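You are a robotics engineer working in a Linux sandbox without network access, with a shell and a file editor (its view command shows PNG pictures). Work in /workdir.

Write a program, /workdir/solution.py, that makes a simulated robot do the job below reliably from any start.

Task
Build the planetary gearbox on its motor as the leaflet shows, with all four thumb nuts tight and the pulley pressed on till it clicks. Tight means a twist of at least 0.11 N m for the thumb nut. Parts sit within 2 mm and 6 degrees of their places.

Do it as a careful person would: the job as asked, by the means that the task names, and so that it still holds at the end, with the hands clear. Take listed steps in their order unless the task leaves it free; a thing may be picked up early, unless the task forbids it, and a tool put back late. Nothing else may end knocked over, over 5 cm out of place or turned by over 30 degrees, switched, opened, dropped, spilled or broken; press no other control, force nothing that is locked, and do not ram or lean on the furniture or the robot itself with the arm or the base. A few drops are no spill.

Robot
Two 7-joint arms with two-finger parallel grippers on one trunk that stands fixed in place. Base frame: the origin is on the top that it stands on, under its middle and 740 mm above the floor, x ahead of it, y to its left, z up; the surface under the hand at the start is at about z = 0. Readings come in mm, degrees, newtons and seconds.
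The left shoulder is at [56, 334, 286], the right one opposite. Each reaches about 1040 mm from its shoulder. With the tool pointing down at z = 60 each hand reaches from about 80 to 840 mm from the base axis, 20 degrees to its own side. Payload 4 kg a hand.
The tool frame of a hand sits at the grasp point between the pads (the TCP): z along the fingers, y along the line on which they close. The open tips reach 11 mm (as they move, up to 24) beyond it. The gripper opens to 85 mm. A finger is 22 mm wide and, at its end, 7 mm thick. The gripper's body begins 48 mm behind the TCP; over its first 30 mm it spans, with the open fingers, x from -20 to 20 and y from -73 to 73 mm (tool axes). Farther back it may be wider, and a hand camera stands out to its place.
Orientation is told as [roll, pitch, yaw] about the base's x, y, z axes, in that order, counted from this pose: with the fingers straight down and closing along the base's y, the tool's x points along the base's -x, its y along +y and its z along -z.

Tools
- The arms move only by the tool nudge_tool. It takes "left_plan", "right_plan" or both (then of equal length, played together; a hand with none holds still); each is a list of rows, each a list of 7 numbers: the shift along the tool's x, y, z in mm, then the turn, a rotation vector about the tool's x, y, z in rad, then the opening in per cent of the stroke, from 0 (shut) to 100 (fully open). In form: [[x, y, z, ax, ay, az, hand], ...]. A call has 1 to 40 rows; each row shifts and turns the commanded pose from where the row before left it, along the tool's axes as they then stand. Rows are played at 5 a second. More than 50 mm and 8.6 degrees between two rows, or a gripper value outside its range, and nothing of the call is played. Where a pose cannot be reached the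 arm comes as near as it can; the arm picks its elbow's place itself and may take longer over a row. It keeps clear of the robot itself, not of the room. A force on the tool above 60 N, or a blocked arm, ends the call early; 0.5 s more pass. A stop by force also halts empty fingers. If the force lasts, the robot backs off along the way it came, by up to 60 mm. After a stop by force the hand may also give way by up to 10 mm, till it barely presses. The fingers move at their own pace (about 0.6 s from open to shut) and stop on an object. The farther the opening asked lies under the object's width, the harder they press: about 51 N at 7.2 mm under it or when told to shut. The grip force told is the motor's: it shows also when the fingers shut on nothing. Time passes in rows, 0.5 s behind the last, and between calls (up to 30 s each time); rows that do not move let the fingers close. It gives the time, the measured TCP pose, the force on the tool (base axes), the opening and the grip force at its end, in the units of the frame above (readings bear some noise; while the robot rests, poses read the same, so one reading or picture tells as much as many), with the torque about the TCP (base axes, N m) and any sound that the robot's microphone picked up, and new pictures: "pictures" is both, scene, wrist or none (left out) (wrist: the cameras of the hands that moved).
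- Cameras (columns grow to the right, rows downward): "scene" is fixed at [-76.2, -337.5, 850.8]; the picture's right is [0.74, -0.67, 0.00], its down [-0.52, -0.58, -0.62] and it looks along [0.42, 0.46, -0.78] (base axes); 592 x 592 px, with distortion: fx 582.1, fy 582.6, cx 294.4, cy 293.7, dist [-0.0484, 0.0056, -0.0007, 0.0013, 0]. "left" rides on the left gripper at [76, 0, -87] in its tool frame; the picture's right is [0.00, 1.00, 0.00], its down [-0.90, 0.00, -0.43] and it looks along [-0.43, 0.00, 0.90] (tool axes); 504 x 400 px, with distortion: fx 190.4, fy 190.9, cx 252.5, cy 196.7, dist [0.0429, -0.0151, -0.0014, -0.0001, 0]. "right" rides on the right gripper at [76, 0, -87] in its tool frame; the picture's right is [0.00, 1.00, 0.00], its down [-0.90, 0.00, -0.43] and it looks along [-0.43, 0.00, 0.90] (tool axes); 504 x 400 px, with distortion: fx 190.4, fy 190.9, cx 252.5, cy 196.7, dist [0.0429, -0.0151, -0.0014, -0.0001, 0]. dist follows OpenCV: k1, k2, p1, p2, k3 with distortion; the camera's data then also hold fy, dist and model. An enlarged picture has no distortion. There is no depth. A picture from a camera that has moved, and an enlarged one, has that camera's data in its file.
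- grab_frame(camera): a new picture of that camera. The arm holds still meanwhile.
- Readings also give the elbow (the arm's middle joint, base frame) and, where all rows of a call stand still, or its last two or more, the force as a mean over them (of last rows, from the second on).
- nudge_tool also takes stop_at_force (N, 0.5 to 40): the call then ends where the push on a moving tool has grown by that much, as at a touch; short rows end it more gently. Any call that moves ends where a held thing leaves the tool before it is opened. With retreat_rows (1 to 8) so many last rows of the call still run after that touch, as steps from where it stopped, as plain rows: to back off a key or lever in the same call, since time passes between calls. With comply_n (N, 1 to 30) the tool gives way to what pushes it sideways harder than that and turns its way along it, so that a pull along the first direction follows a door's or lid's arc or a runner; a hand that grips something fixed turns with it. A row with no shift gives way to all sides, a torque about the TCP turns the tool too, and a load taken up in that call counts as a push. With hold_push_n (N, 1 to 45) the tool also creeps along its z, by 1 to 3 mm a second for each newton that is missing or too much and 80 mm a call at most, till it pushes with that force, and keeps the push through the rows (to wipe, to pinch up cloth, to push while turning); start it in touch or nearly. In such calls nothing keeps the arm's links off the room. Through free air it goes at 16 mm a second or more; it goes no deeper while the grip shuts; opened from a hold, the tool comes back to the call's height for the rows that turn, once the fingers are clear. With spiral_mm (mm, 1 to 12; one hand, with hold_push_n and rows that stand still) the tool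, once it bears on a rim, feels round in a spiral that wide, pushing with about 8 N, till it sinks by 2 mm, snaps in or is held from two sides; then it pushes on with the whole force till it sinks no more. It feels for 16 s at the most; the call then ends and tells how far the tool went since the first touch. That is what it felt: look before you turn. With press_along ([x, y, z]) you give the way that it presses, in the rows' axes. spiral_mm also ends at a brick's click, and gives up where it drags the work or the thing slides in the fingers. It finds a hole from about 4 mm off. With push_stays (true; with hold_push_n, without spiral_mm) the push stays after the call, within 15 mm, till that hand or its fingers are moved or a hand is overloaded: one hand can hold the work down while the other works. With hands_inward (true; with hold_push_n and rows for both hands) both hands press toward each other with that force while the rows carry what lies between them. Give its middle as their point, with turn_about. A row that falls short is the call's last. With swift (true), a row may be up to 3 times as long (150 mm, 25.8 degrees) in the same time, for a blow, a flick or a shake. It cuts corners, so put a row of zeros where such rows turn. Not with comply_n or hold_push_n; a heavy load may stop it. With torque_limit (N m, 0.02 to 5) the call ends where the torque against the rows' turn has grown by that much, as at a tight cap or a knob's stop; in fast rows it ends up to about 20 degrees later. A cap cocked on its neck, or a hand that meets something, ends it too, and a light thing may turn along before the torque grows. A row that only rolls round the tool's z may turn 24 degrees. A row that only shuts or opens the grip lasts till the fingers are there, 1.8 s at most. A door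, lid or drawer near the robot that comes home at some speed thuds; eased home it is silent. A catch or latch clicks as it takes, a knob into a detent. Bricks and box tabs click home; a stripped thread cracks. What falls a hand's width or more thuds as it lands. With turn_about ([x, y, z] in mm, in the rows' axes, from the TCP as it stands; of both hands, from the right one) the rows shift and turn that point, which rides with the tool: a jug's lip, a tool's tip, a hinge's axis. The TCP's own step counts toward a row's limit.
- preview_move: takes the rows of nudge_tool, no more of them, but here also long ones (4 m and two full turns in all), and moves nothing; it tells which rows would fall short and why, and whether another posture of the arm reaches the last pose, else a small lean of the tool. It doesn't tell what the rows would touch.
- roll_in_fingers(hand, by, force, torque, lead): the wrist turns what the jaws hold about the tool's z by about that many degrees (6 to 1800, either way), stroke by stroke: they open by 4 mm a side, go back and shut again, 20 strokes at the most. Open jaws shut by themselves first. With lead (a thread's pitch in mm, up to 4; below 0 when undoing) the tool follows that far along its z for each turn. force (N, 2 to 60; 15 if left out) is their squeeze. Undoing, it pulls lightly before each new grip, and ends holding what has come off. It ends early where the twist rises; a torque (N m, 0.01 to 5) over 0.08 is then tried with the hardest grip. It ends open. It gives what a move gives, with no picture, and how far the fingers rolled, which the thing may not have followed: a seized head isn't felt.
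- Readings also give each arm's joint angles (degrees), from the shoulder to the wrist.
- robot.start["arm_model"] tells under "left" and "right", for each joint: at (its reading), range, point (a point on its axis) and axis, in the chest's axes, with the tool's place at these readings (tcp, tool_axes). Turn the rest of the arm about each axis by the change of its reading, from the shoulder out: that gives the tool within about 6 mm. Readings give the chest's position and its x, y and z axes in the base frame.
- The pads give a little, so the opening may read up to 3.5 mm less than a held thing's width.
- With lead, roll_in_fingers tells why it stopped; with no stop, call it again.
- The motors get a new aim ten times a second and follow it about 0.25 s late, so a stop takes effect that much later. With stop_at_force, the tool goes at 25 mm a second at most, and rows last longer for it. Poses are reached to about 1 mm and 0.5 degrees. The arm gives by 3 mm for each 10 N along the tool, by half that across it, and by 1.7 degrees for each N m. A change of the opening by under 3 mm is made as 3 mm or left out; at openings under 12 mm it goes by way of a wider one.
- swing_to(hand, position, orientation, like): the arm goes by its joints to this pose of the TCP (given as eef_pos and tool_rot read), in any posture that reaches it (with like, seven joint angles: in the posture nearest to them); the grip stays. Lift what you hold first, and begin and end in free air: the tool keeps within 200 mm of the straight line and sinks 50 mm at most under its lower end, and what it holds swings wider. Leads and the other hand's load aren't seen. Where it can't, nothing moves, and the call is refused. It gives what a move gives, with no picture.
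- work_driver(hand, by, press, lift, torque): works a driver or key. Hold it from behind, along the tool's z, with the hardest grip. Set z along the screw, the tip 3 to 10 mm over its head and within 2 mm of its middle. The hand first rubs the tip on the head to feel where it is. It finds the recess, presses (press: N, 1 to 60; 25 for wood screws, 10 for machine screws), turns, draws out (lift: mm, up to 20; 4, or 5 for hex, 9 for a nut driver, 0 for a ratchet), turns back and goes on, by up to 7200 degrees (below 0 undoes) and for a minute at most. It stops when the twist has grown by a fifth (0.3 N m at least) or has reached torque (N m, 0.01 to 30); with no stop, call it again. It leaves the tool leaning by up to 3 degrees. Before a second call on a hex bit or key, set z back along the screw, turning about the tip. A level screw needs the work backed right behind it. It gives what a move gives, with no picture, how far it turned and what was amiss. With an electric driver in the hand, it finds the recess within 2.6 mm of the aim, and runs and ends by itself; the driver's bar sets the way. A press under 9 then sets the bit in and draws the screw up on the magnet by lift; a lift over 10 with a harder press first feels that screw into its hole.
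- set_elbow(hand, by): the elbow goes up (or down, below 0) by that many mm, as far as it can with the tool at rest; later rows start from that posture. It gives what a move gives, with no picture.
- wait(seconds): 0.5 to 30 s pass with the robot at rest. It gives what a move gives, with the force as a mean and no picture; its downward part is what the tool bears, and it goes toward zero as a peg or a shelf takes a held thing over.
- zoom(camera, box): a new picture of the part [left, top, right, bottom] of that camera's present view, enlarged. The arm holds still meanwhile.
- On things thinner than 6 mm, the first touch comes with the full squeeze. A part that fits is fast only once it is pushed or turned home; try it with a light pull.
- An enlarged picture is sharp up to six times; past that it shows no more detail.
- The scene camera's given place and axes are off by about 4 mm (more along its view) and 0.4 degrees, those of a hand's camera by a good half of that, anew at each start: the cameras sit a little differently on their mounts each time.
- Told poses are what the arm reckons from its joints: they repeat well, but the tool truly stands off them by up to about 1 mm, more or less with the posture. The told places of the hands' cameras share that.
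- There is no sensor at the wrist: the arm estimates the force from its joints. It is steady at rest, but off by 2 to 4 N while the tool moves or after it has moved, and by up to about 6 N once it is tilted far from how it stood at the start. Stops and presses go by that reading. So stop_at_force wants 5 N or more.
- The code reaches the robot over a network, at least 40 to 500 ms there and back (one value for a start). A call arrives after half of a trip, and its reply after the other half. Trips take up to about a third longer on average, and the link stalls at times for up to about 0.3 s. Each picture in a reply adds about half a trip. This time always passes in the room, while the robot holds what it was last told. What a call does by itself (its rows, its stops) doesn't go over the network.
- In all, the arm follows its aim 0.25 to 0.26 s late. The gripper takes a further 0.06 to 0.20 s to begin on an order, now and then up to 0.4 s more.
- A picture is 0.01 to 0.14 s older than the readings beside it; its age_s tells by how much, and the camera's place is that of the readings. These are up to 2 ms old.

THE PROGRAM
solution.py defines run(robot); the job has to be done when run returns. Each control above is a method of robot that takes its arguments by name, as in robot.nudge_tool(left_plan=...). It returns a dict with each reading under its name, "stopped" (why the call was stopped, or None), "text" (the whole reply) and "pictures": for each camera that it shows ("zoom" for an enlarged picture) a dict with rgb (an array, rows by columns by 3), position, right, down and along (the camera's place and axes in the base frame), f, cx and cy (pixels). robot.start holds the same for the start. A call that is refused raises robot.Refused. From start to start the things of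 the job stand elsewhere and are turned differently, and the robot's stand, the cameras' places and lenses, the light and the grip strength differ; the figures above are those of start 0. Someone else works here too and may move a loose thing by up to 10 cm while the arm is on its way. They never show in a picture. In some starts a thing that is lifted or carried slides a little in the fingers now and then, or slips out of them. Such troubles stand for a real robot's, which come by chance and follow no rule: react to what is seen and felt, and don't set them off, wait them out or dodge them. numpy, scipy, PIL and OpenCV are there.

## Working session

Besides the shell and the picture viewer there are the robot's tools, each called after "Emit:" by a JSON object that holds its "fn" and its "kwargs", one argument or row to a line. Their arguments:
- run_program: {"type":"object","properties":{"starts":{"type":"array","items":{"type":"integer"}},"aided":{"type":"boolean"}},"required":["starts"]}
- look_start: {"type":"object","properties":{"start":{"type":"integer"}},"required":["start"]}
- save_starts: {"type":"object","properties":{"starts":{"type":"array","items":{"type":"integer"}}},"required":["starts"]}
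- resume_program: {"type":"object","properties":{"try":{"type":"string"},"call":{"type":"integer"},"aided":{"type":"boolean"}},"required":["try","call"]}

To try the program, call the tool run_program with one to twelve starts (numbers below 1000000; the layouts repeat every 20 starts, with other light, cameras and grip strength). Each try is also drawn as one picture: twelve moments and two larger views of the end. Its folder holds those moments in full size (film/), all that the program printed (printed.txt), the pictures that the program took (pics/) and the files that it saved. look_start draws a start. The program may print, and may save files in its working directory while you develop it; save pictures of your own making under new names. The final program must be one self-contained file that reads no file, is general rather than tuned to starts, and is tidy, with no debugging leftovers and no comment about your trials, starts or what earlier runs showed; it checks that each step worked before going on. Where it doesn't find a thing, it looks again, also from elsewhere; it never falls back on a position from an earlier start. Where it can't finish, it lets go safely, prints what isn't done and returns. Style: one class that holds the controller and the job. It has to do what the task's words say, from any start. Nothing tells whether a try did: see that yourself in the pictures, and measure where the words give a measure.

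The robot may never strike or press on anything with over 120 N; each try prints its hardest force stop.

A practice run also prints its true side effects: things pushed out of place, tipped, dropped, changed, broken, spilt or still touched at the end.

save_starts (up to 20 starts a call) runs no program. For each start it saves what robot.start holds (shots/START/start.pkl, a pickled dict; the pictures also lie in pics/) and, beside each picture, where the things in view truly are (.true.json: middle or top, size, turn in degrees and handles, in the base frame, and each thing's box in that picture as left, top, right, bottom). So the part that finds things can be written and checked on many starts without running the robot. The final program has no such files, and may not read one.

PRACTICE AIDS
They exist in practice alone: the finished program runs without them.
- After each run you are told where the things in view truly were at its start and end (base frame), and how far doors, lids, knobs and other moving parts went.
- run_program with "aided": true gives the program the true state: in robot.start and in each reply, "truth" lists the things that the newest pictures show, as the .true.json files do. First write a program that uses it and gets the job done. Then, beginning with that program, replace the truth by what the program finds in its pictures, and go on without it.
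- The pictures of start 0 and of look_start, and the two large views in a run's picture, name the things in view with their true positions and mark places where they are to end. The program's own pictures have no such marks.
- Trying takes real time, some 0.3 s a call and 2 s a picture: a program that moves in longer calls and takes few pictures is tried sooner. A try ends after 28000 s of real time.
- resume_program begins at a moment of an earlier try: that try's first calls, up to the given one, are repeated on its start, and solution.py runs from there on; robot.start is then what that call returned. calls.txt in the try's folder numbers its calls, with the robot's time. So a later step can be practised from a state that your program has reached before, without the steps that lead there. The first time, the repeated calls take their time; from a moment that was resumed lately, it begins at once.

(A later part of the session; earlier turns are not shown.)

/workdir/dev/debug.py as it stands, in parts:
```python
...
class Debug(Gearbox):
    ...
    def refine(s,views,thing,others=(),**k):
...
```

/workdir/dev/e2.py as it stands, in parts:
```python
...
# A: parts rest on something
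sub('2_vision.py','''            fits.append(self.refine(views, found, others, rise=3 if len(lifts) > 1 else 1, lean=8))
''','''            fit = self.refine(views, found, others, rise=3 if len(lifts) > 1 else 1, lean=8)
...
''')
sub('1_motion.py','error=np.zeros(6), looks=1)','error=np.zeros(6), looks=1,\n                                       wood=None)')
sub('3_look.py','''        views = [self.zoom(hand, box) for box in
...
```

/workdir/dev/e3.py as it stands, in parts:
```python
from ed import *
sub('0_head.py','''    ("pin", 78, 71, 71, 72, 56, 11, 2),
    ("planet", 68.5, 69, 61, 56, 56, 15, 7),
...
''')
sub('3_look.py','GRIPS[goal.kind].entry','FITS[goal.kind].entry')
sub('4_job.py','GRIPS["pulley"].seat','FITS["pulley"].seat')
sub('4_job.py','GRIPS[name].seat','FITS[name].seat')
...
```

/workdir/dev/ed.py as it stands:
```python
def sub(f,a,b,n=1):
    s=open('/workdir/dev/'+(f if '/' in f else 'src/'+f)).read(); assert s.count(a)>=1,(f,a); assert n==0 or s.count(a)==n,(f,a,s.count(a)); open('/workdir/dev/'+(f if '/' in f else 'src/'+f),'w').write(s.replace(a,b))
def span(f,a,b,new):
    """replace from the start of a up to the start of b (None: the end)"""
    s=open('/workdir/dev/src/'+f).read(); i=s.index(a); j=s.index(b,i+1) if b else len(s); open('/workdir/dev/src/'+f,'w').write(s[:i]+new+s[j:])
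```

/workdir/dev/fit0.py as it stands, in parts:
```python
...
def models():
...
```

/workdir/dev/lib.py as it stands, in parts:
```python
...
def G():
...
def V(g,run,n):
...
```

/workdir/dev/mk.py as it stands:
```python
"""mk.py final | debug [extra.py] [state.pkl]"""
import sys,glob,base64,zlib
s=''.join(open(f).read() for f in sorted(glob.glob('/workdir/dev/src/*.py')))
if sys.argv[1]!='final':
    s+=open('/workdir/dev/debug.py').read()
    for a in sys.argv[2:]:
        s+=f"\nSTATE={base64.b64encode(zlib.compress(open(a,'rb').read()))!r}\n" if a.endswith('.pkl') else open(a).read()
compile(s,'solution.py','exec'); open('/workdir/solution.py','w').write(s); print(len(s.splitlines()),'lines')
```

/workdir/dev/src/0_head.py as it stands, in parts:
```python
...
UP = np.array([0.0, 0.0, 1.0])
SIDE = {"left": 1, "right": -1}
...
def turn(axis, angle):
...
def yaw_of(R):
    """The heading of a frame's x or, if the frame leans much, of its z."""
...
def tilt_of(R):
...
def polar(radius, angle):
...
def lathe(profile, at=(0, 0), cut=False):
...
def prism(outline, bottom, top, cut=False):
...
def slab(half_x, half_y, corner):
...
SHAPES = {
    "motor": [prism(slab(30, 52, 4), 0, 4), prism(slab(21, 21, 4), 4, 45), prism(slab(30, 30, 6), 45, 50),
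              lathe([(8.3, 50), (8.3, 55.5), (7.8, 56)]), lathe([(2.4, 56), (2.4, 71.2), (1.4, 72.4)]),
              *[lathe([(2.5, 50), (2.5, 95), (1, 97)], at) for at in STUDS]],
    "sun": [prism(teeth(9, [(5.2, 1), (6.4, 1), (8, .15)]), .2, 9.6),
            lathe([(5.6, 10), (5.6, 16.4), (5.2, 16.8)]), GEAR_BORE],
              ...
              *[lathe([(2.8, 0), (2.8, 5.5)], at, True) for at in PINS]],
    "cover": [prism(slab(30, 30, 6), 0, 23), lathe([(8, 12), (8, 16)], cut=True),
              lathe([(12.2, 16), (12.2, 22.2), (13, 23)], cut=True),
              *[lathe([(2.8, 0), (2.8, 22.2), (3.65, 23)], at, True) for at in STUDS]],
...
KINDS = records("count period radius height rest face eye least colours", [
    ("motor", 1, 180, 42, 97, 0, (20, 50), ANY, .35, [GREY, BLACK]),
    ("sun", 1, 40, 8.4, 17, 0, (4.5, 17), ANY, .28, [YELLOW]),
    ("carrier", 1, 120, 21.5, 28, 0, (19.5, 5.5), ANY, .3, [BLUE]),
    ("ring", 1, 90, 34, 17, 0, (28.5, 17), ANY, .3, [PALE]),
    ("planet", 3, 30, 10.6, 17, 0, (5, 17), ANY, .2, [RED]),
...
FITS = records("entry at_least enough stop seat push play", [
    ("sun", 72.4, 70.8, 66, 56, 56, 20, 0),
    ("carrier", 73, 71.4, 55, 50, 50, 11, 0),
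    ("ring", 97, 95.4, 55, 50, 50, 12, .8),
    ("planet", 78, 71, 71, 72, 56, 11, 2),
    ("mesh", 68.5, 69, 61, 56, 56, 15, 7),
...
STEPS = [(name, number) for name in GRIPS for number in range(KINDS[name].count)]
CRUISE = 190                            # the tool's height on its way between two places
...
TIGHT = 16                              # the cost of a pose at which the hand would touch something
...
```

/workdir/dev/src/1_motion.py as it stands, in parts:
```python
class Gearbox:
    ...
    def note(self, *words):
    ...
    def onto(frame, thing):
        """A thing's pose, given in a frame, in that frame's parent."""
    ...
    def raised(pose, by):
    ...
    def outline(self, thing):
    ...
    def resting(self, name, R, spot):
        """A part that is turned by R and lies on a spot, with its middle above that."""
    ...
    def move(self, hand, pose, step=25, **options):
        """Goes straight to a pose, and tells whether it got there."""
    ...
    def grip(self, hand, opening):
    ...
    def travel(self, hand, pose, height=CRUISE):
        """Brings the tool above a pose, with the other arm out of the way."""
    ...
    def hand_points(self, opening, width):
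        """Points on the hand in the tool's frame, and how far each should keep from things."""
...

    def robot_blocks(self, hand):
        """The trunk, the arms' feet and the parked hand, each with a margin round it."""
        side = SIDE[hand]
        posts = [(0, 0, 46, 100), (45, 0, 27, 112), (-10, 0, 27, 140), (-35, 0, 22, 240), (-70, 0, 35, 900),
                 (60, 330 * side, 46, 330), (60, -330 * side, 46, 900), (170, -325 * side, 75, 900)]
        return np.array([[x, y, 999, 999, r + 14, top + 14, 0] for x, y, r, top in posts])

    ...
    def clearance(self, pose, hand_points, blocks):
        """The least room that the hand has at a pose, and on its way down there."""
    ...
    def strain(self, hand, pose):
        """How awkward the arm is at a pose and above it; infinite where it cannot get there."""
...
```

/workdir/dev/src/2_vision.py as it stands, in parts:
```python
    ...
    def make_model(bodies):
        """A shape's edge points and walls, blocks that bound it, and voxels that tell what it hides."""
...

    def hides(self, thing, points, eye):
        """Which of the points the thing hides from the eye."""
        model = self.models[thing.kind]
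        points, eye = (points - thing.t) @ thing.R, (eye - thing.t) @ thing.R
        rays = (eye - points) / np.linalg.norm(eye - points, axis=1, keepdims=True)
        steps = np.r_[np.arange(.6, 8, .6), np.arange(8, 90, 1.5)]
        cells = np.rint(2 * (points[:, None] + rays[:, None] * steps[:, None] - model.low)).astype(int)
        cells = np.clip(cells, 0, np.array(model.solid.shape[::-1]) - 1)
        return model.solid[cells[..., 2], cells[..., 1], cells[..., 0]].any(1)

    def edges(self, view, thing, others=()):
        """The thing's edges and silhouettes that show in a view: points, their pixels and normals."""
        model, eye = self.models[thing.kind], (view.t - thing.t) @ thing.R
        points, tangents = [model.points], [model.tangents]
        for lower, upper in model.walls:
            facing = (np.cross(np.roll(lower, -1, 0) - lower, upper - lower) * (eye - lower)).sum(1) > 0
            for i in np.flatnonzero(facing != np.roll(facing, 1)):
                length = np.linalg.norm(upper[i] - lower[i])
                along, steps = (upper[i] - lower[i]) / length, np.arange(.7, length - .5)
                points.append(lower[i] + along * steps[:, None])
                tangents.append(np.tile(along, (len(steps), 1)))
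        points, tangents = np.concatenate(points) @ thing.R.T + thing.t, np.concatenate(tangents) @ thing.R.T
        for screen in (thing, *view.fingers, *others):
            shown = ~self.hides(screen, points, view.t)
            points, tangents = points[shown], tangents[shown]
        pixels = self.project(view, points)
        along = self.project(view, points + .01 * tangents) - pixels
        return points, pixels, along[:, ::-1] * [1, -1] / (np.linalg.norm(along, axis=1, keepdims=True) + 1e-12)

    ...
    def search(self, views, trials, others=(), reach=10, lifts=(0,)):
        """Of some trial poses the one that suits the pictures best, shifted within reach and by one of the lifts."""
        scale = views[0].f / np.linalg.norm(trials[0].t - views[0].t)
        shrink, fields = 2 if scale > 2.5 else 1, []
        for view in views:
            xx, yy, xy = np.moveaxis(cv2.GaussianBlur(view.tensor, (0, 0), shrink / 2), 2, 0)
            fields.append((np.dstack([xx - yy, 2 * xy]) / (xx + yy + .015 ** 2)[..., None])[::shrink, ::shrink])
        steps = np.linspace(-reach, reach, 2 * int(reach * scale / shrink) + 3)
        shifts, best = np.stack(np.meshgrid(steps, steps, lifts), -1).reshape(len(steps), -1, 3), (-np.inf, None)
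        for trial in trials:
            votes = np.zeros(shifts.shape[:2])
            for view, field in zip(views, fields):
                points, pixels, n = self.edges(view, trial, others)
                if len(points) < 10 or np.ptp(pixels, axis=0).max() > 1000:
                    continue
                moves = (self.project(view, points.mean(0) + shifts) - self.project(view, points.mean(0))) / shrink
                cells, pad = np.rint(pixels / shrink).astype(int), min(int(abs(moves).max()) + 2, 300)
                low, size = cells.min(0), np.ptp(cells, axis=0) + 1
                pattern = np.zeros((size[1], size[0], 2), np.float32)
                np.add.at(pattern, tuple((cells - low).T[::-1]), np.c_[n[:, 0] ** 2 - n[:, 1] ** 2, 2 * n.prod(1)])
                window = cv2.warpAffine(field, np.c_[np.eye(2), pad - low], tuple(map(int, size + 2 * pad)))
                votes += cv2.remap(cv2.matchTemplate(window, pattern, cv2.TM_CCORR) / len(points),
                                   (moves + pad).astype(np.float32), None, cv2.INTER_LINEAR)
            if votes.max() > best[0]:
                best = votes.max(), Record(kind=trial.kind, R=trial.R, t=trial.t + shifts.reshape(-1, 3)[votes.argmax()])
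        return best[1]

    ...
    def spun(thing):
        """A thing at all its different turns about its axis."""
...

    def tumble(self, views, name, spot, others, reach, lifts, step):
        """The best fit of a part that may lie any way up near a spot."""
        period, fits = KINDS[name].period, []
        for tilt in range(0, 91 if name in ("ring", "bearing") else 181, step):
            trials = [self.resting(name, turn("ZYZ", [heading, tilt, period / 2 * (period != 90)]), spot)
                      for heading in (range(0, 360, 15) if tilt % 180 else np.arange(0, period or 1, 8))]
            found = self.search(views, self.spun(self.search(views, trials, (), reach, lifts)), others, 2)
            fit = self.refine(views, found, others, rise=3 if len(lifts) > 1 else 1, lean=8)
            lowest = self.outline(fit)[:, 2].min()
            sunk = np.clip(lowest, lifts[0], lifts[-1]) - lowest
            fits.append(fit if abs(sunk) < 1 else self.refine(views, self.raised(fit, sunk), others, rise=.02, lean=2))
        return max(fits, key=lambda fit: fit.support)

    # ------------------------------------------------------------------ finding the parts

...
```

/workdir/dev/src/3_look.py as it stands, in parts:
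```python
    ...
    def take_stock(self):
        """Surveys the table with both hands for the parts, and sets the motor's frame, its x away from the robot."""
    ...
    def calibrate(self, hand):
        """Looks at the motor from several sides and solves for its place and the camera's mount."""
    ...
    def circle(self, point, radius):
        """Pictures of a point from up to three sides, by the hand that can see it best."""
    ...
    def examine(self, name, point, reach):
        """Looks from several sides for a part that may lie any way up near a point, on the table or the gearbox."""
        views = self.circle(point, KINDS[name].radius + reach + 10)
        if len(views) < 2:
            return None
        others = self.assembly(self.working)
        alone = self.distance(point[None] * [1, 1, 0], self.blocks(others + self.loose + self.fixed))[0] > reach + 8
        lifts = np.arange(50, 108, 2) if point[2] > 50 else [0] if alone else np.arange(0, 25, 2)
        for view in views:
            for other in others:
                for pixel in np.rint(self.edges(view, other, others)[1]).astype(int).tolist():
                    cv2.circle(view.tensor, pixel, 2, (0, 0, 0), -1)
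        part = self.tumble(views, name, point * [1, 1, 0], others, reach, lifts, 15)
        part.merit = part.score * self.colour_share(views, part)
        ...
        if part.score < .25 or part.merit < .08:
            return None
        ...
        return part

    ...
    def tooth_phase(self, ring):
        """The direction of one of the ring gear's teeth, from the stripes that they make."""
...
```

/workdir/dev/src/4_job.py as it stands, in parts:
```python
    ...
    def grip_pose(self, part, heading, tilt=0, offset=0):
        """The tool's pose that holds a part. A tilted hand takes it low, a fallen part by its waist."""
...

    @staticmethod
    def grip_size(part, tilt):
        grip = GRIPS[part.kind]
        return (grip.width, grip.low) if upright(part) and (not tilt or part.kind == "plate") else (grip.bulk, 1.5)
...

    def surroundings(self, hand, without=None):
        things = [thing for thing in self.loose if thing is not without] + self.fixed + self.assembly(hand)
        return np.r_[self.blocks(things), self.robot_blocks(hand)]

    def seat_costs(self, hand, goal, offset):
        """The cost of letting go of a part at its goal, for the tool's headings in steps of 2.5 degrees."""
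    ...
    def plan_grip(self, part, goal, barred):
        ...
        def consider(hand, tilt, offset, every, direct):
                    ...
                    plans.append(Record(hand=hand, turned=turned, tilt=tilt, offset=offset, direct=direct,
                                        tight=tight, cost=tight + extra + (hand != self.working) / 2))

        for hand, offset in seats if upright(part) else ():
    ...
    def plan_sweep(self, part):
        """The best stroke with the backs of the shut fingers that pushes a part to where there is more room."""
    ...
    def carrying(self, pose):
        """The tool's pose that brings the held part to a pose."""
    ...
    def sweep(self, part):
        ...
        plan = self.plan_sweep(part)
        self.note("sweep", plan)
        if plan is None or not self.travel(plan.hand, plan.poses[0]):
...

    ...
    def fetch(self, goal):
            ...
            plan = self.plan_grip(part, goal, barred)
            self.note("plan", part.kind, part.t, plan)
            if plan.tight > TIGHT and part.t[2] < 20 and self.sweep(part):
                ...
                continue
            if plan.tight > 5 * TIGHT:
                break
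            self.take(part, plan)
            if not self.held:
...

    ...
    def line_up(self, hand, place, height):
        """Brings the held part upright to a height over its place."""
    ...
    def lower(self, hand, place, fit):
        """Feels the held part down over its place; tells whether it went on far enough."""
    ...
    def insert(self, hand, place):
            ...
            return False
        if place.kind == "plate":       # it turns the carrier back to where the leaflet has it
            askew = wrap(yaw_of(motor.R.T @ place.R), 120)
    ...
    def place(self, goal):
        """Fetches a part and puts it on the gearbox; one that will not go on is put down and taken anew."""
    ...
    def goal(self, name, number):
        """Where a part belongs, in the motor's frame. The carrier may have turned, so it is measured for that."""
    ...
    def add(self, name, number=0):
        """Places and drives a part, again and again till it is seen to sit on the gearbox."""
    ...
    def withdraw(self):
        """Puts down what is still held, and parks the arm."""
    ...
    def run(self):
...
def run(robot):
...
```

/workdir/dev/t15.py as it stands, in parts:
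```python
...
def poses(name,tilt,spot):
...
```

View /workdir/dev/m.png

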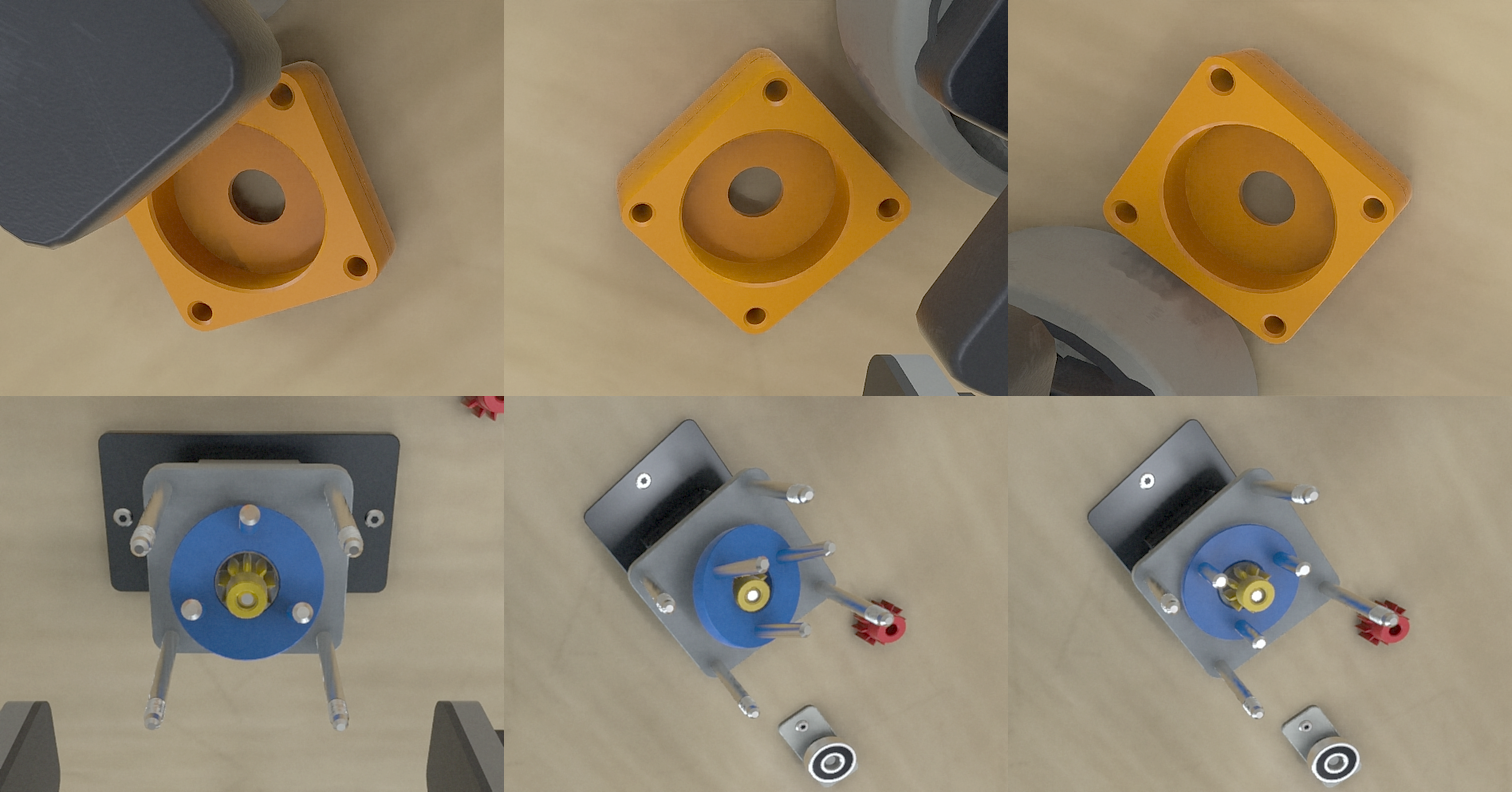

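```bash
cd /workdir/dev; cat > t21.py <<'E'
from lib import *
g=G()
vs=[V(g,'029_start6',n) for n in (332,336)]
base=[b for b in SHAPES['cover']]
th=Record(kind='cover',R=turn('z',71)@turn('x',180),t=np.array([83.5,-35,23]))
th=g.refine(vs,th,rise=.1); print(th.score,th.t)
res=[]
for r in np.arange(21,24.6,.5):
  for d in (10,11,12,13,14):
    for rb in (7.5,8):
        bodies=[prism(slab(30,30,6),0,23),lathe([(r,0),(r,d)],cut=True),lathe([(rb,d),(rb,16)],cut=True),*base[2:]]
        g.models['cover']=g.make_model(bodies); f=g.refine(vs,th,rise=.1,reaches=(2,2)); res.append((round(f.score,3),r,d,rb))
print(sorted(res)[::-1][:6])
vs=[V(g,'029_start16',n) for n in (144,148,152)]
m=vs[0].d.motor; others=[m]+[g.onto(m,p) for p in vs[0].d.built]
th=Record(kind='carrier',R=turn('z',11),t=m.t+50*UP); f=g.refine(vs,th,others); print('true',f.score,f.support,f.t,yaw_of(f.R))
for view in vs:
    for other in others:
        for pixel in np.rint(g.edges(view, other, others)[1]).astype(int).tolist():
            cv2.circle(view.tensor, pixel, 2, (0, 0, 0), -1)
f=g.refine(vs,th,others); print('true erased',f.score,f.support,f.t,yaw_of(f.R))
for oth in ((),others):
    trials=[g.resting('carrier',turn('z',h+60),m.t*[1,1,0]) for h in np.arange(0,120,8)]
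    s=g.search(vs,trials,oth,34,np.arange(50,108,2)); print(s.t,yaw_of(s.R))
print([v.f/np.linalg.norm(m.t-v.t) for v in vs],[v.t for v in vs])
E
python t21.py
```

```text
0.6672662595725606 [ 84.06 -34.75  22.83]
[(np.float64(0.71), np.float64(23.0), 13, 8), (np.float64(0.691), np.float64(23.0), 12, 8), (np.float64(0.678), np.float64(23.0), 13, 7.5), (np.float64(0.668), np.float64(23.0), 12, 7.5), (np.float64(0.61), np.float64(23.0), 11, 7.5), (np.float64(0.608), np.float64(23.0), 14, 7.5)]
true 0.31643141147154263 237.6640555813629 [233.96  63.66  49.97] 10.98649257072455
true erased 0.27226587546062064 174.59567015776628 [233.91  63.65  49.94] 11.139360396410195
[241.05  65.97  54.  ] 100.0
[199.7   29.22  50.  ] 59.99999999999999
[np.float64(2.17429001938764), np.float64(1.9865179544670648), np.float64(1.991622526221385)] [array([280.04,  -4.87, 259.87]), array([274.49, 137.36, 259.56]), array([151.25,  57.74, 259.47])]
```

```bash
cd /workdir/dev; cat > t21.py <<'E'
from lib import *
g=G()
vs=[V(g,'029_start16',n) for n in (144,148,152)]
m=vs[0].d.motor; others=[m]+[g.onto(m,p) for p in vs[0].d.built]
th=Record(kind='carrier',R=turn('z',71),t=m.t+50*UP); f=g.refine(vs,th,others); print('true',f.score,f.support,f.t,yaw_of(f.R))
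for view in vs:
    for other in others:
        for pixel in np.rint(g.edges(view, other, others)[1]).astype(int).tolist():
            cv2.circle(view.tensor, pixel, 2, (0, 0, 0), -1)
f=g.refine(vs,th,others); print('true erased',f.score,f.support,f.t,yaw_of(f.R))
for reach in (34,20,10):
  for oth in ((),others):
    trials=[g.resting('carrier',turn('z',h+60),m.t*[1,1,0]) for h in np.arange(0,120,8)]
    s=g.search(vs,trials,oth,reach,np.arange(50,108,2)); print(s.t,yaw_of(s.R))
    trials=[g.raised(t,78) for t in trials]
    s=g.search(vs,trials,oth,reach,np.arange(50,108,2)-78); print('  mid',s.t,yaw_of(s.R))
E
python t21.py
```

```text
true 0.6938948893635252 723.9240977428519 [233.91  63.7   50.1 ] 71.25083531216693
true erased 0.6077330194997754 608.7849159347013 [233.89  63.69  50.1 ] 71.16521304588065
[241.05  65.97  54.  ] 100.0
  mid [233.7   63.22  58.  ] 76.0
[199.7   29.22  50.  ] 59.99999999999999
  mid [233.7   63.22  58.  ] 76.0
[240.98  65.94  54.  ] 100.0
  mid [233.7   63.22  58.  ] 76.0
[213.7   43.22  50.  ] 59.99999999999999
  mid [233.7   63.22  58.  ] 76.0
[240.98  65.94  54.  ] 100.0
  mid [233.7   63.22  58.  ] 76.0
[223.7   53.22  50.  ] 59.99999999999999
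  mid [233.7   63.22  58.  ] 76.0
```

```bash
cd /workdir/dev; cat > e4.py <<'E'
from ed import *
sub('0_head.py','''    "cover": [prism(slab(30, 30, 6), 0, 23), lathe([(8, 12), (8, 16)], cut=True),
              lathe([(12.2, 16), (12.2, 22.2), (13, 23)], cut=True),''','''    "cover": [prism(slab(30, 30, 6), 0, 23), lathe([(23, 0), (23, 12.6)], cut=True),
              lathe([(8, 12.6), (8, 16)], cut=True), lathe([(12.2, 16), (12.2, 22.2), (13, 23)], cut=True),''')
span('2_vision.py','    def tumble(','    # ------------------------------------------------------------------ finding the parts','''    def tumble(self, views, name, spot, others, reach, levels, step):
        """The best fit of a part that may lie any way up near a spot: on the table, or about one of some levels."""
        period, fits = KINDS[name].period, []
        for tilt, level in product(range(0, 91 if name in ("ring", "bearing") else 181, step), levels):
            lifts = np.arange(-8, 9, 2) if level else (0,)
            trials = [self.resting(name, turn("ZYZ", [heading, tilt, period / 2 * (period != 90)]), spot + level * UP)
                      for heading in (range(0, 360, 15) if tilt % 180 else np.arange(0, period or 1, 8))]
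            found = self.search(views, trials, (), reach, lifts)
            found = self.search(views, self.spun(found), others, 3, np.divide(lifts, 2))
            fit = self.refine(views, found, others, rise=3 if level else 1, lean=8)
            lowest = self.outline(fit)[:, 2].min()
            sunk = max(0, -lowest) if level else -lowest
            fits.append(fit if abs(sunk) < 1 else self.refine(views, self.raised(fit, sunk), others, rise=.02, lean=2))
        return max(fits, key=lambda fit: fit.support)

''')
sub('3_look.py','''        lifts = np.arange(50, 108, 2) if point[2] > 50 else [0] if alone else np.arange(0, 25, 2)
''','''        levels = (56, 70, 84, 100) if point[2] > 50 else (0,) if alone else (0, 10)
''')
sub('3_look.py','others, reach, lifts, 15)','others, reach, levels, 15)')
sub('0_head.py','''    ("carrier", 73, 71.4, 55, 50, 50, 11, 0),
''','''    ("carrier", 73, 71.4, 71.4, 70, 50, 11, 0),
    ("round sun", 63, 65, 55, 50, 50, 12, 0),
''')
sub('4_job.py','''        if place.kind == "plate":       # it turns''','''        if place.kind == "carrier":     # its bore would catch on the sun gear's teeth, so it is stirred past their top
            for i in range(16):
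                self.line_up(hand, Record(R=place.R, t=place.t + np.r_[polar(1.3, 150 * i), 0]), 66.2 - .14 * i)
            return self.lower(hand, place, FITS["round sun"])
        if place.kind == "plate":       # it turns''')
E
python e4.py; cat > t21.py <<'E'
from lib import *
def ex(g,run,ns,name,point,reach):
    vs=[V(g,run,n) for n in ns]
    m=vs[0].d.motor; others=[m]+[g.onto(m,p) for p in vs[0].d.built]
    g.circle=lambda *a:vs; g.assembly=lambda h:others; g.working=0; g.loose=[]; g.fixed=[]
    for v,n in zip(vs,ns): v.n=n
    t=time.time(); p=g.examine(name,np.array(point),reach); print(time.time()-t)
g=G()
ex(g,'029_start16',(144,148,152),'carrier',[233.5,66.4,80],34)
ex(g,'029_start16',(120,124,128),'carrier',[233.5,66.4,80],34)
ex(g,'029_start6',(328,332,336),'cover',[83.8,-34.7,11.8],12)
E
python t21.py
```

```text
examine carrier [233.5  66.4  80. ] found [233.89  63.69  64.13] 0.10099746061804703 71.15908487856868 0.6124679972743817 0.4202063227944293 [144, 148, 152]
86.3672513961792
examine carrier [233.5  66.4  80. ] found [237.96  58.88  74.35] 26.76866699833971 -47.309731758742274 0.683344956523668 0.4315786553356511 [120, 124, 128]
75.82380843162537
examine cover [ 83.8 -34.7  11.8] found [ 84.04 -34.74  10.91] 179.49132771043784 -108.52039441067569 0.6679756953070581 0.5678758152338468 [328, 332, 336]
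30.22847604751587
```

```bash
cd /workdir/dev; cat > t22.py <<'E'
exec(open('t21.py').read().split("g=G()")[0])
import cProfile,pstats
g=G()
cProfile.run("ex(g,'029_start6',(328,332,336),'cover',[83.8,-34.7,11.8],12)",'p.out')
pstats.Stats('p.out').sort_stats('tottime').print_stats(8)
E
python t22.py | tail -16 | cut -c1-150
```

```text
         1012218 function calls (1010557 primitive calls) in 32.002 seconds

   Ordered by: internal time
   List reduced from 319 to 8 due to restriction <8>

   ncalls  tottime  percall  cumtime  percall filename:lineno(function)
    10653   18.528    0.002   25.389    0.002 <string>:486(hides)
     1332    3.533    0.003    3.533    0.003 {matchTemplate}
    39303    0.778    0.000    0.778    0.000 {method 'reduce' of 'numpy.ufunc' objects}
    17402    0.765    0.000    0.765    0.000 {method 'astype' of 'numpy.ndarray' objects}
     1332    0.659    0.000    0.659    0.000 {warpAffine}
     1599    0.548    0.000   26.452    0.017 <string>:496(edges)
       26    0.241    0.009   25.057    0.964 <string>:580(search)
```

```bash
cd /workdir/dev; cat > e5.py <<'E'
from ed import *
span('2_vision.py','    def hides(','    def edges(','''    def hides(self, thing, points, eye):
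        """Which of the points the thing hides from the eye."""
        model = self.models[thing.kind]
        size = np.array(model.solid.shape[::-1])
        points, eye = (2 * ((at - thing.t) @ thing.R - model.low) for at in (points, eye))          # in voxels
        rays = (eye - points) / np.linalg.norm(eye - points, axis=1, keepdims=True)
        nearest = points + rays * np.clip(((size / 2 - points) * rays).sum(1), 0, 180)[:, None]
        hidden = np.linalg.norm(nearest - size / 2, axis=1) < np.linalg.norm(size / 2)
        steps = np.r_[np.arange(1.2, 16, 1.2), np.arange(16, 180, 3)].astype(np.float32)
        x, y, z = (np.clip(start[:, None] + .5 + ray[:, None] * steps, 0, length - 1).astype(np.int32) for start, ray, length
                   in zip(np.float32(points[hidden].T), np.float32(rays[hidden].T), size.tolist()))
        hidden[hidden] = model.solid[z, y, x].any(1)
        return hidden

''')
E
python e5.py; python t22.py | tail -19 | cut -c1-150; python t21.py
```

```text
10.941414833068848
Wed Dec 30 03:59:55 2026    p.out

         1502256 function calls (1500595 primitive calls) in 11.004 seconds

   Ordered by: internal time
   List reduced from 319 to 8 due to restriction <8>

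   ncalls  tottime  percall  cumtime  percall filename:lineno(function)
     1332    3.659    0.003    3.659    0.003 {matchTemplate}
    10653    2.134    0.000    4.335    0.000 <string>:486(hides)
    60609    0.904    0.000    0.904    0.000 {method 'reduce' of 'numpy.ufunc' objects}
     1332    0.678    0.001    0.678    0.001 {warpAffine}
    42612    0.545    0.000    0.840    0.000 <string>:495(<genexpr>)
     1599    0.504    0.000    5.331    0.003 <string>:500(edges)
    31959    0.245    0.000    0.245    0.000 <string>:490(<genexpr>)
       26    0.239    0.009    9.476    0.364 <string>:584(search)


examine carrier [233.5  66.4  80. ] found [233.89  63.69  64.13] 0.10099746061804703 71.15908487856868 0.6124679972743817 0.4202063227944293 [144, 148, 152]
59.89350247383118
examine carrier [233.5  66.4  80. ] found [237.96  58.88  74.35] 26.76866699833971 -47.309731758742274 0.683344956523668 0.4315786553356511 [120, 124, 128]
62.712465047836304
examine cover [ 83.8 -34.7  11.8] found [ 84.04 -34.74  10.91] 179.49132771043784 -108.52039441067569 0.6679756953070581 0.5678758152338468 [328, 332, 336]
12.152503490447998
```

```bash
cd /workdir/dev; cat > t22.py <<'E'
exec(open('t21.py').read().split("g=G()")[0])
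import cProfile,pstats
g=G()
cProfile.run("ex(g,'029_start16',(120,124,128),'carrier',[233.5,66.4,80],34)",'p.out')
pstats.Stats('p.out').sort_stats('tottime').print_stats(6)
E
python t22.py | tail -10 | cut -c1-150
```

```text
   ncalls  tottime  percall  cumtime  percall filename:lineno(function)
     5868   18.521    0.003   18.521    0.003 {matchTemplate}
    25050   13.950    0.001   13.950    0.001 <string>:519(project)
      104    8.145    0.078   65.744    0.632 <string>:584(search)
    26223    5.469    0.000   10.860    0.000 <string>:486(hides)
     5868    4.268    0.001    4.268    0.001 {warpAffine}
     6657    2.215    0.000   17.730    0.003 <string>:500(edges)
```

```bash
cd /workdir/dev; python - <<'E'
from ed import *
sub('2_vision.py','shrink, fields = 2 if scale > 2.5 else 1, []','shrink, fields = 2 if scale > 2.5 or reach > 20 else 1, []')
E
python t21.py
cat > t23.py <<'E'
from lib import *
g=G(); g.__dict__.update(pickle.load(open('/workdir/runs/029_start6/state_336.pkl','rb')))
g.reply={'left_width':85,'right_width':85}
part=[p for p in g.loose if p.kind=='cover'][0]
part.R=turn('z',71)@turn('x',180); part.t=np.array([84,-34.7,23.])
for hand in SIDE:
    blocks=g.surroundings(hand,part); pts=g.hand_points(70,60)
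    for turned in range(0,360,90):
        print(hand,turned,[(t,round(float(g.strain(hand,p:=g.grip_pose(part,71+turned,t))),1),round(float(g.clearance(p,pts,blocks)))) for t in (-42,-21,0,21,42,56)])
print(g.plan_sweep(part))
E
python t23.py
```

```text
examine carrier [233.5  66.4  80. ] found [233.89  63.69  64.13] 0.10099746061804703 71.15908487856868 0.6124679972743817 0.4202063227944293 [144, 148, 152]
57.63858127593994
examine carrier [233.5  66.4  80. ] found [237.96  58.88  74.35] 26.76866699833971 -47.309731758742274 0.683344956523668 0.4315786553356511 [120, 124, 128]
51.17258381843567
examine cover [ 83.8 -34.7  11.8] found [ 84.04 -34.74  10.91] 179.49132771043784 -108.52039441067569 0.6679756953070581 0.5678758152338468 [328, 332, 336]
8.227797269821167
left 0 [(-42, inf, -41), (-21, inf, -41), (0, 2.1, -42), (21, inf, -37), (42, inf, -32), (56, inf, -34)]
left 90 [(-42, inf, -58), (-21, 0.1, -51), (0, 0.6, -40), (21, 1.7, -14), (42, 2.2, -2), (56, inf, 0)]
left 180 [(-42, 0.3, -32), (-21, 0.0, -37), (0, 0.0, -42), (21, inf, -41), (42, inf, -41), (56, inf, -41)]
left 270 [(-42, 0.0, -2), (-21, 0.0, -12), (0, 0.1, -27), (21, 1.5, -43), (42, inf, -58), (56, inf, -58)]
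right 0 [(-42, 0.0, -41), (-21, 0.0, -41), (0, 0.1, -42), (21, inf, -37), (42, inf, -32), (56, inf, -34)]
right 90 [(-42, 0.0, -58), (-21, 0.0, -51), (0, 0.2, -40), (21, inf, -14), (42, inf, -2), (56, inf, 0)]
right 180 [(-42, inf, -32), (-21, inf, -37), (0, inf, -42), (21, inf, -41), (42, inf, -41), (56, inf, -52)]
right 270 [(-42, 0.0, -2), (-21, 0.2, -12), (0, 0.5, -27), (21, 2.1, -43), (42, inf, -58), (56, inf, -58)]
None
```

View /workdir/runs/029_start6/film.png

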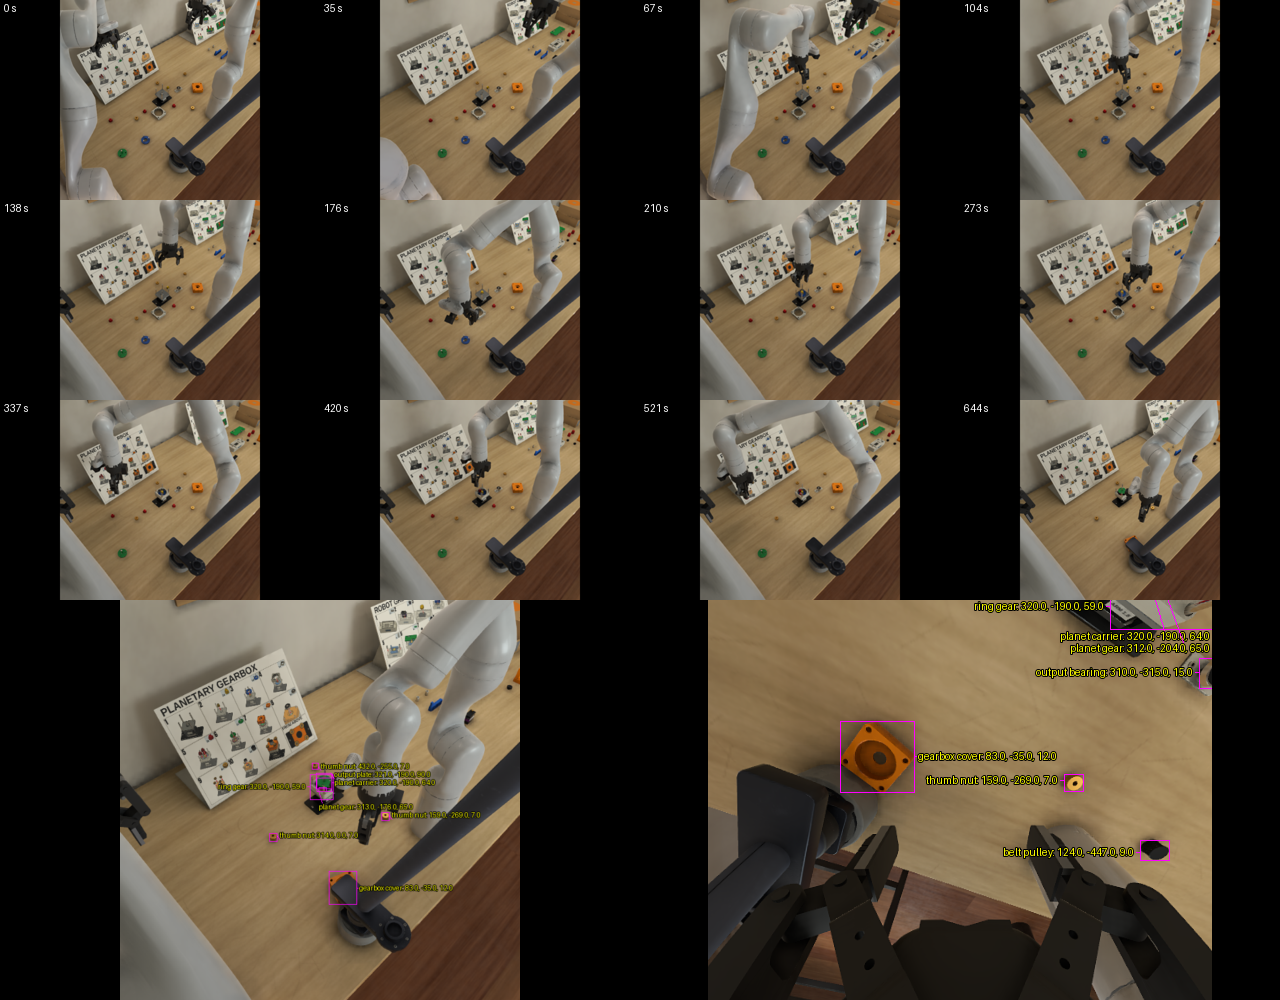

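```bash
cd /workdir/dev; cat > e6.py <<'E'
from ed import *
sub('1_motion.py','''    def robot_blocks(self, hand):
        """The trunk, the arms' feet and the parked hand, each with a margin round it."""''','''    @staticmethod
    def robot_blocks(hand, margin):
        """The trunk, the arms' feet and the parked hand."""''')
sub('1_motion.py','r + 14, top + 14, 0]','r + margin, top + margin, 0]')
sub('4_job.py','''    def surroundings(self, hand, without=None):
''','''    def surroundings(self, hand, without=None, margin=14):
        """Blocks for all that is in a hand's way, with the margin that the arm likes to keep from the robot."""
''')
sub('4_job.py','self.robot_blocks(hand)]','self.robot_blocks(hand, margin)]')
sub('4_job.py','''                                        tight=tight, cost=tight + extra + (hand != self.working) / 2))
''','''                                        tight=tight, cost=tight + extra + (hand != self.working) / 2,
                                        pose=pose, points=points))
''')
sub('4_job.py','''            if plan.tight > 5 * TIGHT:
                break
''','''            if plan.tight == np.inf or self.clearance(plan.pose, plan.points, self.surroundings(plan.hand, part, 0)) < -4:
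                break
''')
sub('4_job.py','''self.note("plan", part.kind, part.t, plan)''','''self.note("plan", part.kind, part.t, tilt_of(part.R), plan.hand, plan.turned, plan.tilt, f"direct={plan.direct}", plan.tight, plan.cost)''')
sub('4_job.py','''self.note("sweep", plan)''','''self.note("sweep", plan and (plan.hand, plan.poses[0].t, plan.end, plan.tight))''')
E
python e6.py; cat > x7.py <<'E'
def main(g):
    g.loose=[p for p in g.loose if p.kind!='cover']; g.lost_at=np.array([84.,-35,100])
    g.add('cover'); g.withdraw()
E
python mk.py debug x7.py ../runs/029_start6/state_336.pkl
```

```text
1591 lines
```

Emit:
{"fn": "resume_program", "kwargs": {
  "try": "029_start6",
  "call": 336,
  "aided": true
}}

```text
start 6: the program ran to its end; ended at 1028 s after 168 calls; force stops 0; side effects: none; picture: runs/030_start6/film.png
truly, at the start (base frame, mm): sun gear middle [360.0, -275.0, 9.0], turned -85.0 degrees; planet carrier middle [187.0, 44.0, 14.0], turned -100.0 degrees; ring gear middle [261.0, -108.0, 9.0], turned 91.0 degrees; planet gear middle [320.0, -61.0, 9.0], turned 80.0 degrees; planet gear middle [240.0, -205.0, 9.0], turned 152.0 degrees; planet gear middle [397.0, 108.0, 9.0], turned 41.0 degrees; output plate middle [209.0, 168.0, 17.0], turned -98.0 degrees; gearbox cover middle [238.0, -402.0, 12.0], turned -40.0 degrees; output bearing middle [310.0, -315.0, 15.0], turned -90.0 degrees; thumb nut middle [432.0, -255.0, 7.0], turned -140.0 degrees; thumb nut middle [373.0, -441.0, 7.0], turned -123.0 degrees; thumb nut middle [314.0, 0.0, 7.0], turned -171.0 degrees; thumb nut middle [159.0, -269.0, 7.0], turned 102.0 degrees; leaflet middle [610.0, -136.0, 133.0], turned -88.0 degrees; spacer middle [430.0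, -760.0, 9.0], turned -90.0 degrees; pinion middle [240.0, -715.0, 4.0], turned -90.0 degrees
truly, at the end (base frame, mm): sun gear middle [320.0, -190.0, 65.0], turned -28.0 degrees; ring gear middle [320.0, -190.0, 59.0], turned 91.0 degrees; planet gear middle [336.0, -190.0, 65.0], turned 64.0 degrees; planet gear middle [312.0, -204.0, 65.0], turned -147.0 degrees; output plate middle [321.0, -190.0, 90.0], turned -90.0 degrees; gearbox cover middle [320.0, -190.0, 79.0], turned 0.0 degrees; output bearing middle [310.0, -315.0, 15.0], turned -90.0 degrees; thumb nut middle [432.0, -255.0, 7.0], turned -140.0 degrees; thumb nut middle [373.0, -441.0, 7.0], turned -123.0 degrees; thumb nut middle [314.0, 0.0, 7.0], turned -172.0 degrees; thumb nut middle [159.0, -269.0, 7.0], turned 102.0 degrees; belt pulley middle [124.0, -447.0, 9.0], turned -150.0 degrees
```

```bash
cd /workdir/dev; grep -v '^      #' ../runs/030_start6/log.txt | cut -c1-170 | grep -v 'true in hand\|^   line\|^hold\|^take\|fits'
```

```text
== state 336 cover
traces [(array([ 84., -35.]), 0.72)]
examine cover [ 84.2  -35.01  11.97] found [ 83.98 -35.07  11.96] 178.82 -108.77 0.51 0.43 [342, 346, 350]
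      true cover [83.0, -35.0, 12.0] yaw 71.00 tilt 180 [0.0, 23.0]
plan cover [ 83.99 -34.83  23.45] 178.82 right 90 -42 direct=False 46.83 67.77
check cover [ 85.05 -35.53  23.35] -108.73 0.65 0.92
      true cover [83.0, -35.0, 12.0] yaw 71.00 tilt 180 [0.0, 23.0]
check cover [ 84.09 -35.67  23.26] -108.44 0.49 0.94
      true cover [83.0, -35.0, 12.0] yaw 71.00 tilt 180 [0.0, 23.0]
grip 60.00 37.60
      REFUSED swing_to it found no way there; nothing moved
released 78.17 [215.97  75.58  28.71]
traces [(array([199.,  75.]), 0.75)]
examine cover [199.45  75.17  30.26] found [199.09  75.78  30.02] 90.17 179.99 0.73 0.69 [375, 379, 383]
      true cover [198.0, 75.0, 30.0] yaw -90.00 tilt 90 [0.0, 60.0]
plan cover [210.59  75.78  30.06] 90.17 right 0 -21 direct=False 0.57 8.60
check cover [210.58  76.08  29.99] -179.96 0.87 0.98
      true cover [198.0, 75.0, 30.0] yaw -90.00 tilt 90 [0.0, 60.0]
check cover [210.6   75.63  29.88] -179.94 0.80 0.97
      true cover [198.0, 75.0, 30.0] yaw -90.00 tilt 90 [0.0, 60.0]
grip 60.00 37.50
LOST cover [196.9  25.4 147.9]
traces []
traces [(array([280., 169.]), 0.67)]
examine cover [280.42 168.78  13.15] found [278.84 167.87  11.6 ] 0.47 126.00 0.70 0.63 [411, 415, 419]
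      true cover [279.0, 167.0, 12.0] yaw 36.00 tilt 0 [0.0, 23.0]
plan cover [278.87 167.96   0.1 ] 0.00 right 270 0 direct=True 0.00 0.50
check cover [279.32 167.84   0.04] 125.90 0.74 0.89
      true cover [279.0, 167.0, 12.0] yaw 36.00 tilt 0 [0.0, 23.0]
check cover [278.73 167.87  -0.08] 125.91 0.79 0.91
      true cover [279.0, 167.0, 12.0] yaw 36.00 tilt 0 [0.0, 23.0]
grip 60.00 37.50
LOST cover [341.   41.6 200.3]
traces [(array([331.,  64.]), 0.61)]
examine cover [331.14  63.74  11.98] found [330.96  63.64  11.88] 0.36 57.64 0.71 0.64 [441, 445, 449]
      true cover [330.0, 63.0, 12.0] yaw 58.00 tilt 0 [0.0, 23.0]
plan cover [330.99  63.7    0.38] 0.00 right 0 0 direct=True 0.00 0.00
check cover [330.91  63.49   0.31] 57.61 0.76 0.89
      true cover [330.0, 63.0, 12.0] yaw 58.00 tilt 0 [0.0, 23.0]
check cover [330.67  63.39   0.15] 57.61 0.74 0.91
      true cover [330.0, 63.0, 12.0] yaw 58.00 tilt 0 [0.0, 23.0]
grip 60.00 37.60
LOST cover [330.8  62.9 142.6]
traces [(array([339.,  67.]), 0.7)]
examine cover [338.85  67.22  12.19] found [338.81  66.9   11.76] 0.44 58.08 0.70 0.64 [468, 472, 476]
      true cover [338.0, 67.0, 12.0] yaw 58.00 tilt 0 [0.0, 23.0]
plan cover [338.81  66.99   0.26] 0.00 right 0 0 direct=True 0.00 0.00
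check cover [338.85  66.87   0.2 ] 58.06 0.76 0.89
      true cover [338.0, 67.0, 12.0] yaw 58.00 tilt 0 [0.0, 23.0]
check cover [338.29  66.64   0.03] 58.07 0.70 0.91
      true cover [338.0, 67.0, 12.0] yaw 58.00 tilt 0 [0.0, 23.0]
grip 60.00 37.60
   lower (0, 0, 0) 67.02 [-1.9, -0.4, -0.4] stopped
      true cover [320.0, -190.0, 79.0] yaw 0.00 tilt 0 [67.0, 90.0]
inspect cover [ 0.04 -0.04 -0.6 ] 0.45 -0.05 0.79 True
== state 503 end
```

```bash
cd /workdir/dev; grep -B5 '^LOST' ../runs/030_start6/log.txt | grep '#' | cut -c1-200 | sed 's/J\[[^]]*\]//'; grep -c LOST ../runs/0*/log.txt | grep -v ':0'
```

```text
      #394 t797 nudge r [194.1, 75.5, 59.4] [0.0, -21.1, 0.2] F[0.7, 1.5, -0.7] w60.0/37    
      #396 t800 nudge r [193.9, 75.7, 190.4] [-0.1, -21.2, 0.2] F[0.4, 1.5, -0.5] w60.0/38    
      #397 t803 swing r [196.9, 25.4, 147.9] [0.0, 6.8, -3.6] F[-0.9, -0.1, 0.3] w52.8/0   stopped (right hand): the held thing left the tool; the commanded pose is now 
      #433 t889 nudge r [278.5, 167.4, 46.2] [0.0, 0.0, -144.2] F[-0.7, 1.9, -1.8] w60.0/38    
      #435 t892 nudge r [278.6, 167.2, 190.3] [0.0, -0.1, -144.2] F[-0.5, 1.2, -1.9] w60.0/38    
      #436 t894 swing r [341.0, 41.6, 200.3] [-0.2, 0.2, -156.8] F[-1.4, 0.7, 0.0] w52.8/0   stopped (right hand): the held thing left the tool; the commanded pose is now t
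      #460 t945 nudge r [330.5, 63.7, 46.0] [-0.1, -0.1, -122.4] F[-0.7, 0.6, -1.2] w60.0/38    
      #462 t947 nudge r [330.8, 62.9, 142.6] [-0.1, 0.2, -122.4] F[0.2, -0.1, -0.2] w53.5/0   stopped in row 5 (right hand): the held thing left the tool; the commanded pose
../runs/020_start2/log.txt:2
../runs/020_start3/log.txt:1
../runs/020_start4/log.txt:2
../runs/020_start6/log.txt:1
../runs/020_start9/log.txt:1
../runs/027_start1/log.txt:1
../runs/027_start6/log.txt:2
../runs/029_start6/log.txt:3
../runs/030_start6/log.txt:3
```

```bash
cd /workdir/dev; cat > x8.py <<'E'
def main(g):
    rng=np.random.default_rng(int(abs(g.reply['left_eef_pos'][0]*1000+g.reply['right_eef_pos'][1]*77))+len(g.built)+SEED)
    done=set(); orig=g.bring
    def bring(plan,goal):
        if len(g.built) in done or rng.random()>PROB: done.add(len(g.built)); return orig(plan,goal)
        done.add(len(g.built)); hand=plan.hand
        place=g.onto(g.motor_for[hand],goal); R=g.aim[hand].R
        if rng.random()<GEAR:
            period=KINDS[goal.kind].period or 2.5; turns=np.arange(0,360,period); seats=g.seat_costs(hand,goal,plan.offset)
            place.R=turn('z',turns[seats[np.rint((plan.turned+turns)/2.5).astype(int)%144].argmin()])@place.R
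            pose=g.carrying(g.raised(place,FITS[goal.kind].entry+9-goal.t[2]))
            pose.t=pose.t+np.r_[rng.normal(0,1,2)*rng.choice([1,3,12]),rng.uniform(0,CRUISE-pose.t[2])]; mode='gear'; shift=np.zeros(3)
            if np.linalg.norm((pose.t-place.t)[:2])>4: pose.t[2]=max(pose.t[2],140)
        else:
            u=rng.uniform(0,.7); t=g.aim[hand].t*(1-u)+place.t*u; t[2]=rng.uniform(150,190)
            pose=Record(R=R@turn('y',rng.uniform(-25,25)),t=t); mode='table'; shift=np.r_[polar(rng.uniform(0,25),rng.uniform(0,360)),0]
            if g.strain(hand,pose)==np.inf: pose.R=R
        if not g.travel(hand,pose): return orig(plan,goal)
        g.move(hand,pose,stop_at_force=12)
        g.opening[hand]=g.held.width+8; g.held=None
        g.move(hand,Record(R=pose.R,t=pose.t+3*shift),step=max(1,np.linalg.norm(shift))); g.grip(hand,g.opening[hand])
        g.lost_at=pose.t+2*shift; g.note('DROP',goal.kind,mode,pose.t-place.t*[1,1,0])
        raise InterruptedError
    g.bring=bring
    if g.motor is None:
        g.take_stock()
        for hand in SIDE: g.calibrate(hand)
    for name,number in STEPS[len(g.built):]:
        g.add(name,number)
        if name=='ring': g.tooth=g.tooth_phase(g.built[-1])
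    g.withdraw()
SEED,PROB,GEAR=0,1,.5
E
cat > drops.sh <<'E'
#!/bin/bash
# per part: drop, what examine found against the truth, plans
for d in /workdir/runs/$1_start*; do echo "-- ${d##*/}"; grep -v '^      #' $d/log.txt | python3 -c "
import sys,re,numpy as np
num=lambda s:[float(x) for x in re.findall(r'-?\d+\.?\d*(?:e-?\d+)?',s)]
out='';L=sys.stdin.read().splitlines()
for i,l in enumerate(L):
    if l.startswith('== state'): out+='\n'+l.split()[3][:4]+'@'+l.split()[2]
    elif l.startswith('DROP'): out+=' D'+l.split()[2][0]
    elif l.startswith('LOST') and not L[i-1].startswith('DROP'): out+=' LOST'
    elif l.startswith('examine'):
        v=num(l); t=num(L[i+1]) if i+1<len(L) and L[i+1].startswith('      true') else None
        ok=v[8]>=.25 and v[9]>=.08
        e=np.linalg.norm(np.array(t[:3])-v[3:6]) if t else 99
        out+=' X(z%.0f t%.0f s%.2f%s)'%(v[5],v[6],v[8],'' if e<2.5 and abs(t[4]-v[6])<8 else ' WRONG e%.0f t%s'%(e,t and t[4])) if ok else ' x'+('!' if t and np.linalg.norm(np.array(t[:2])-v[:2])<20 else '')
    elif l.startswith('plan'): out+=' '+('T' if 'False' in l else 'd')
    elif l.startswith('sweep'): out+=' SW'+('0' if 'None' in l else '')
    elif l.startswith('   press') and not L[i-1].startswith('   press'): out+=' P'
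    elif l.startswith('   lower'): out+=' %.0f'%num(l)[3]
    elif l.startswith('   roll') and not L[i-1].startswith('   roll'): out+=' R'
    elif re.match(r'\w*Error',l): out+=' '+l
print(out.strip().replace('\n',' | '))"; done
E
chmod +x drops.sh; python mk.py debug x8.py
```

```text
1618 lines
```

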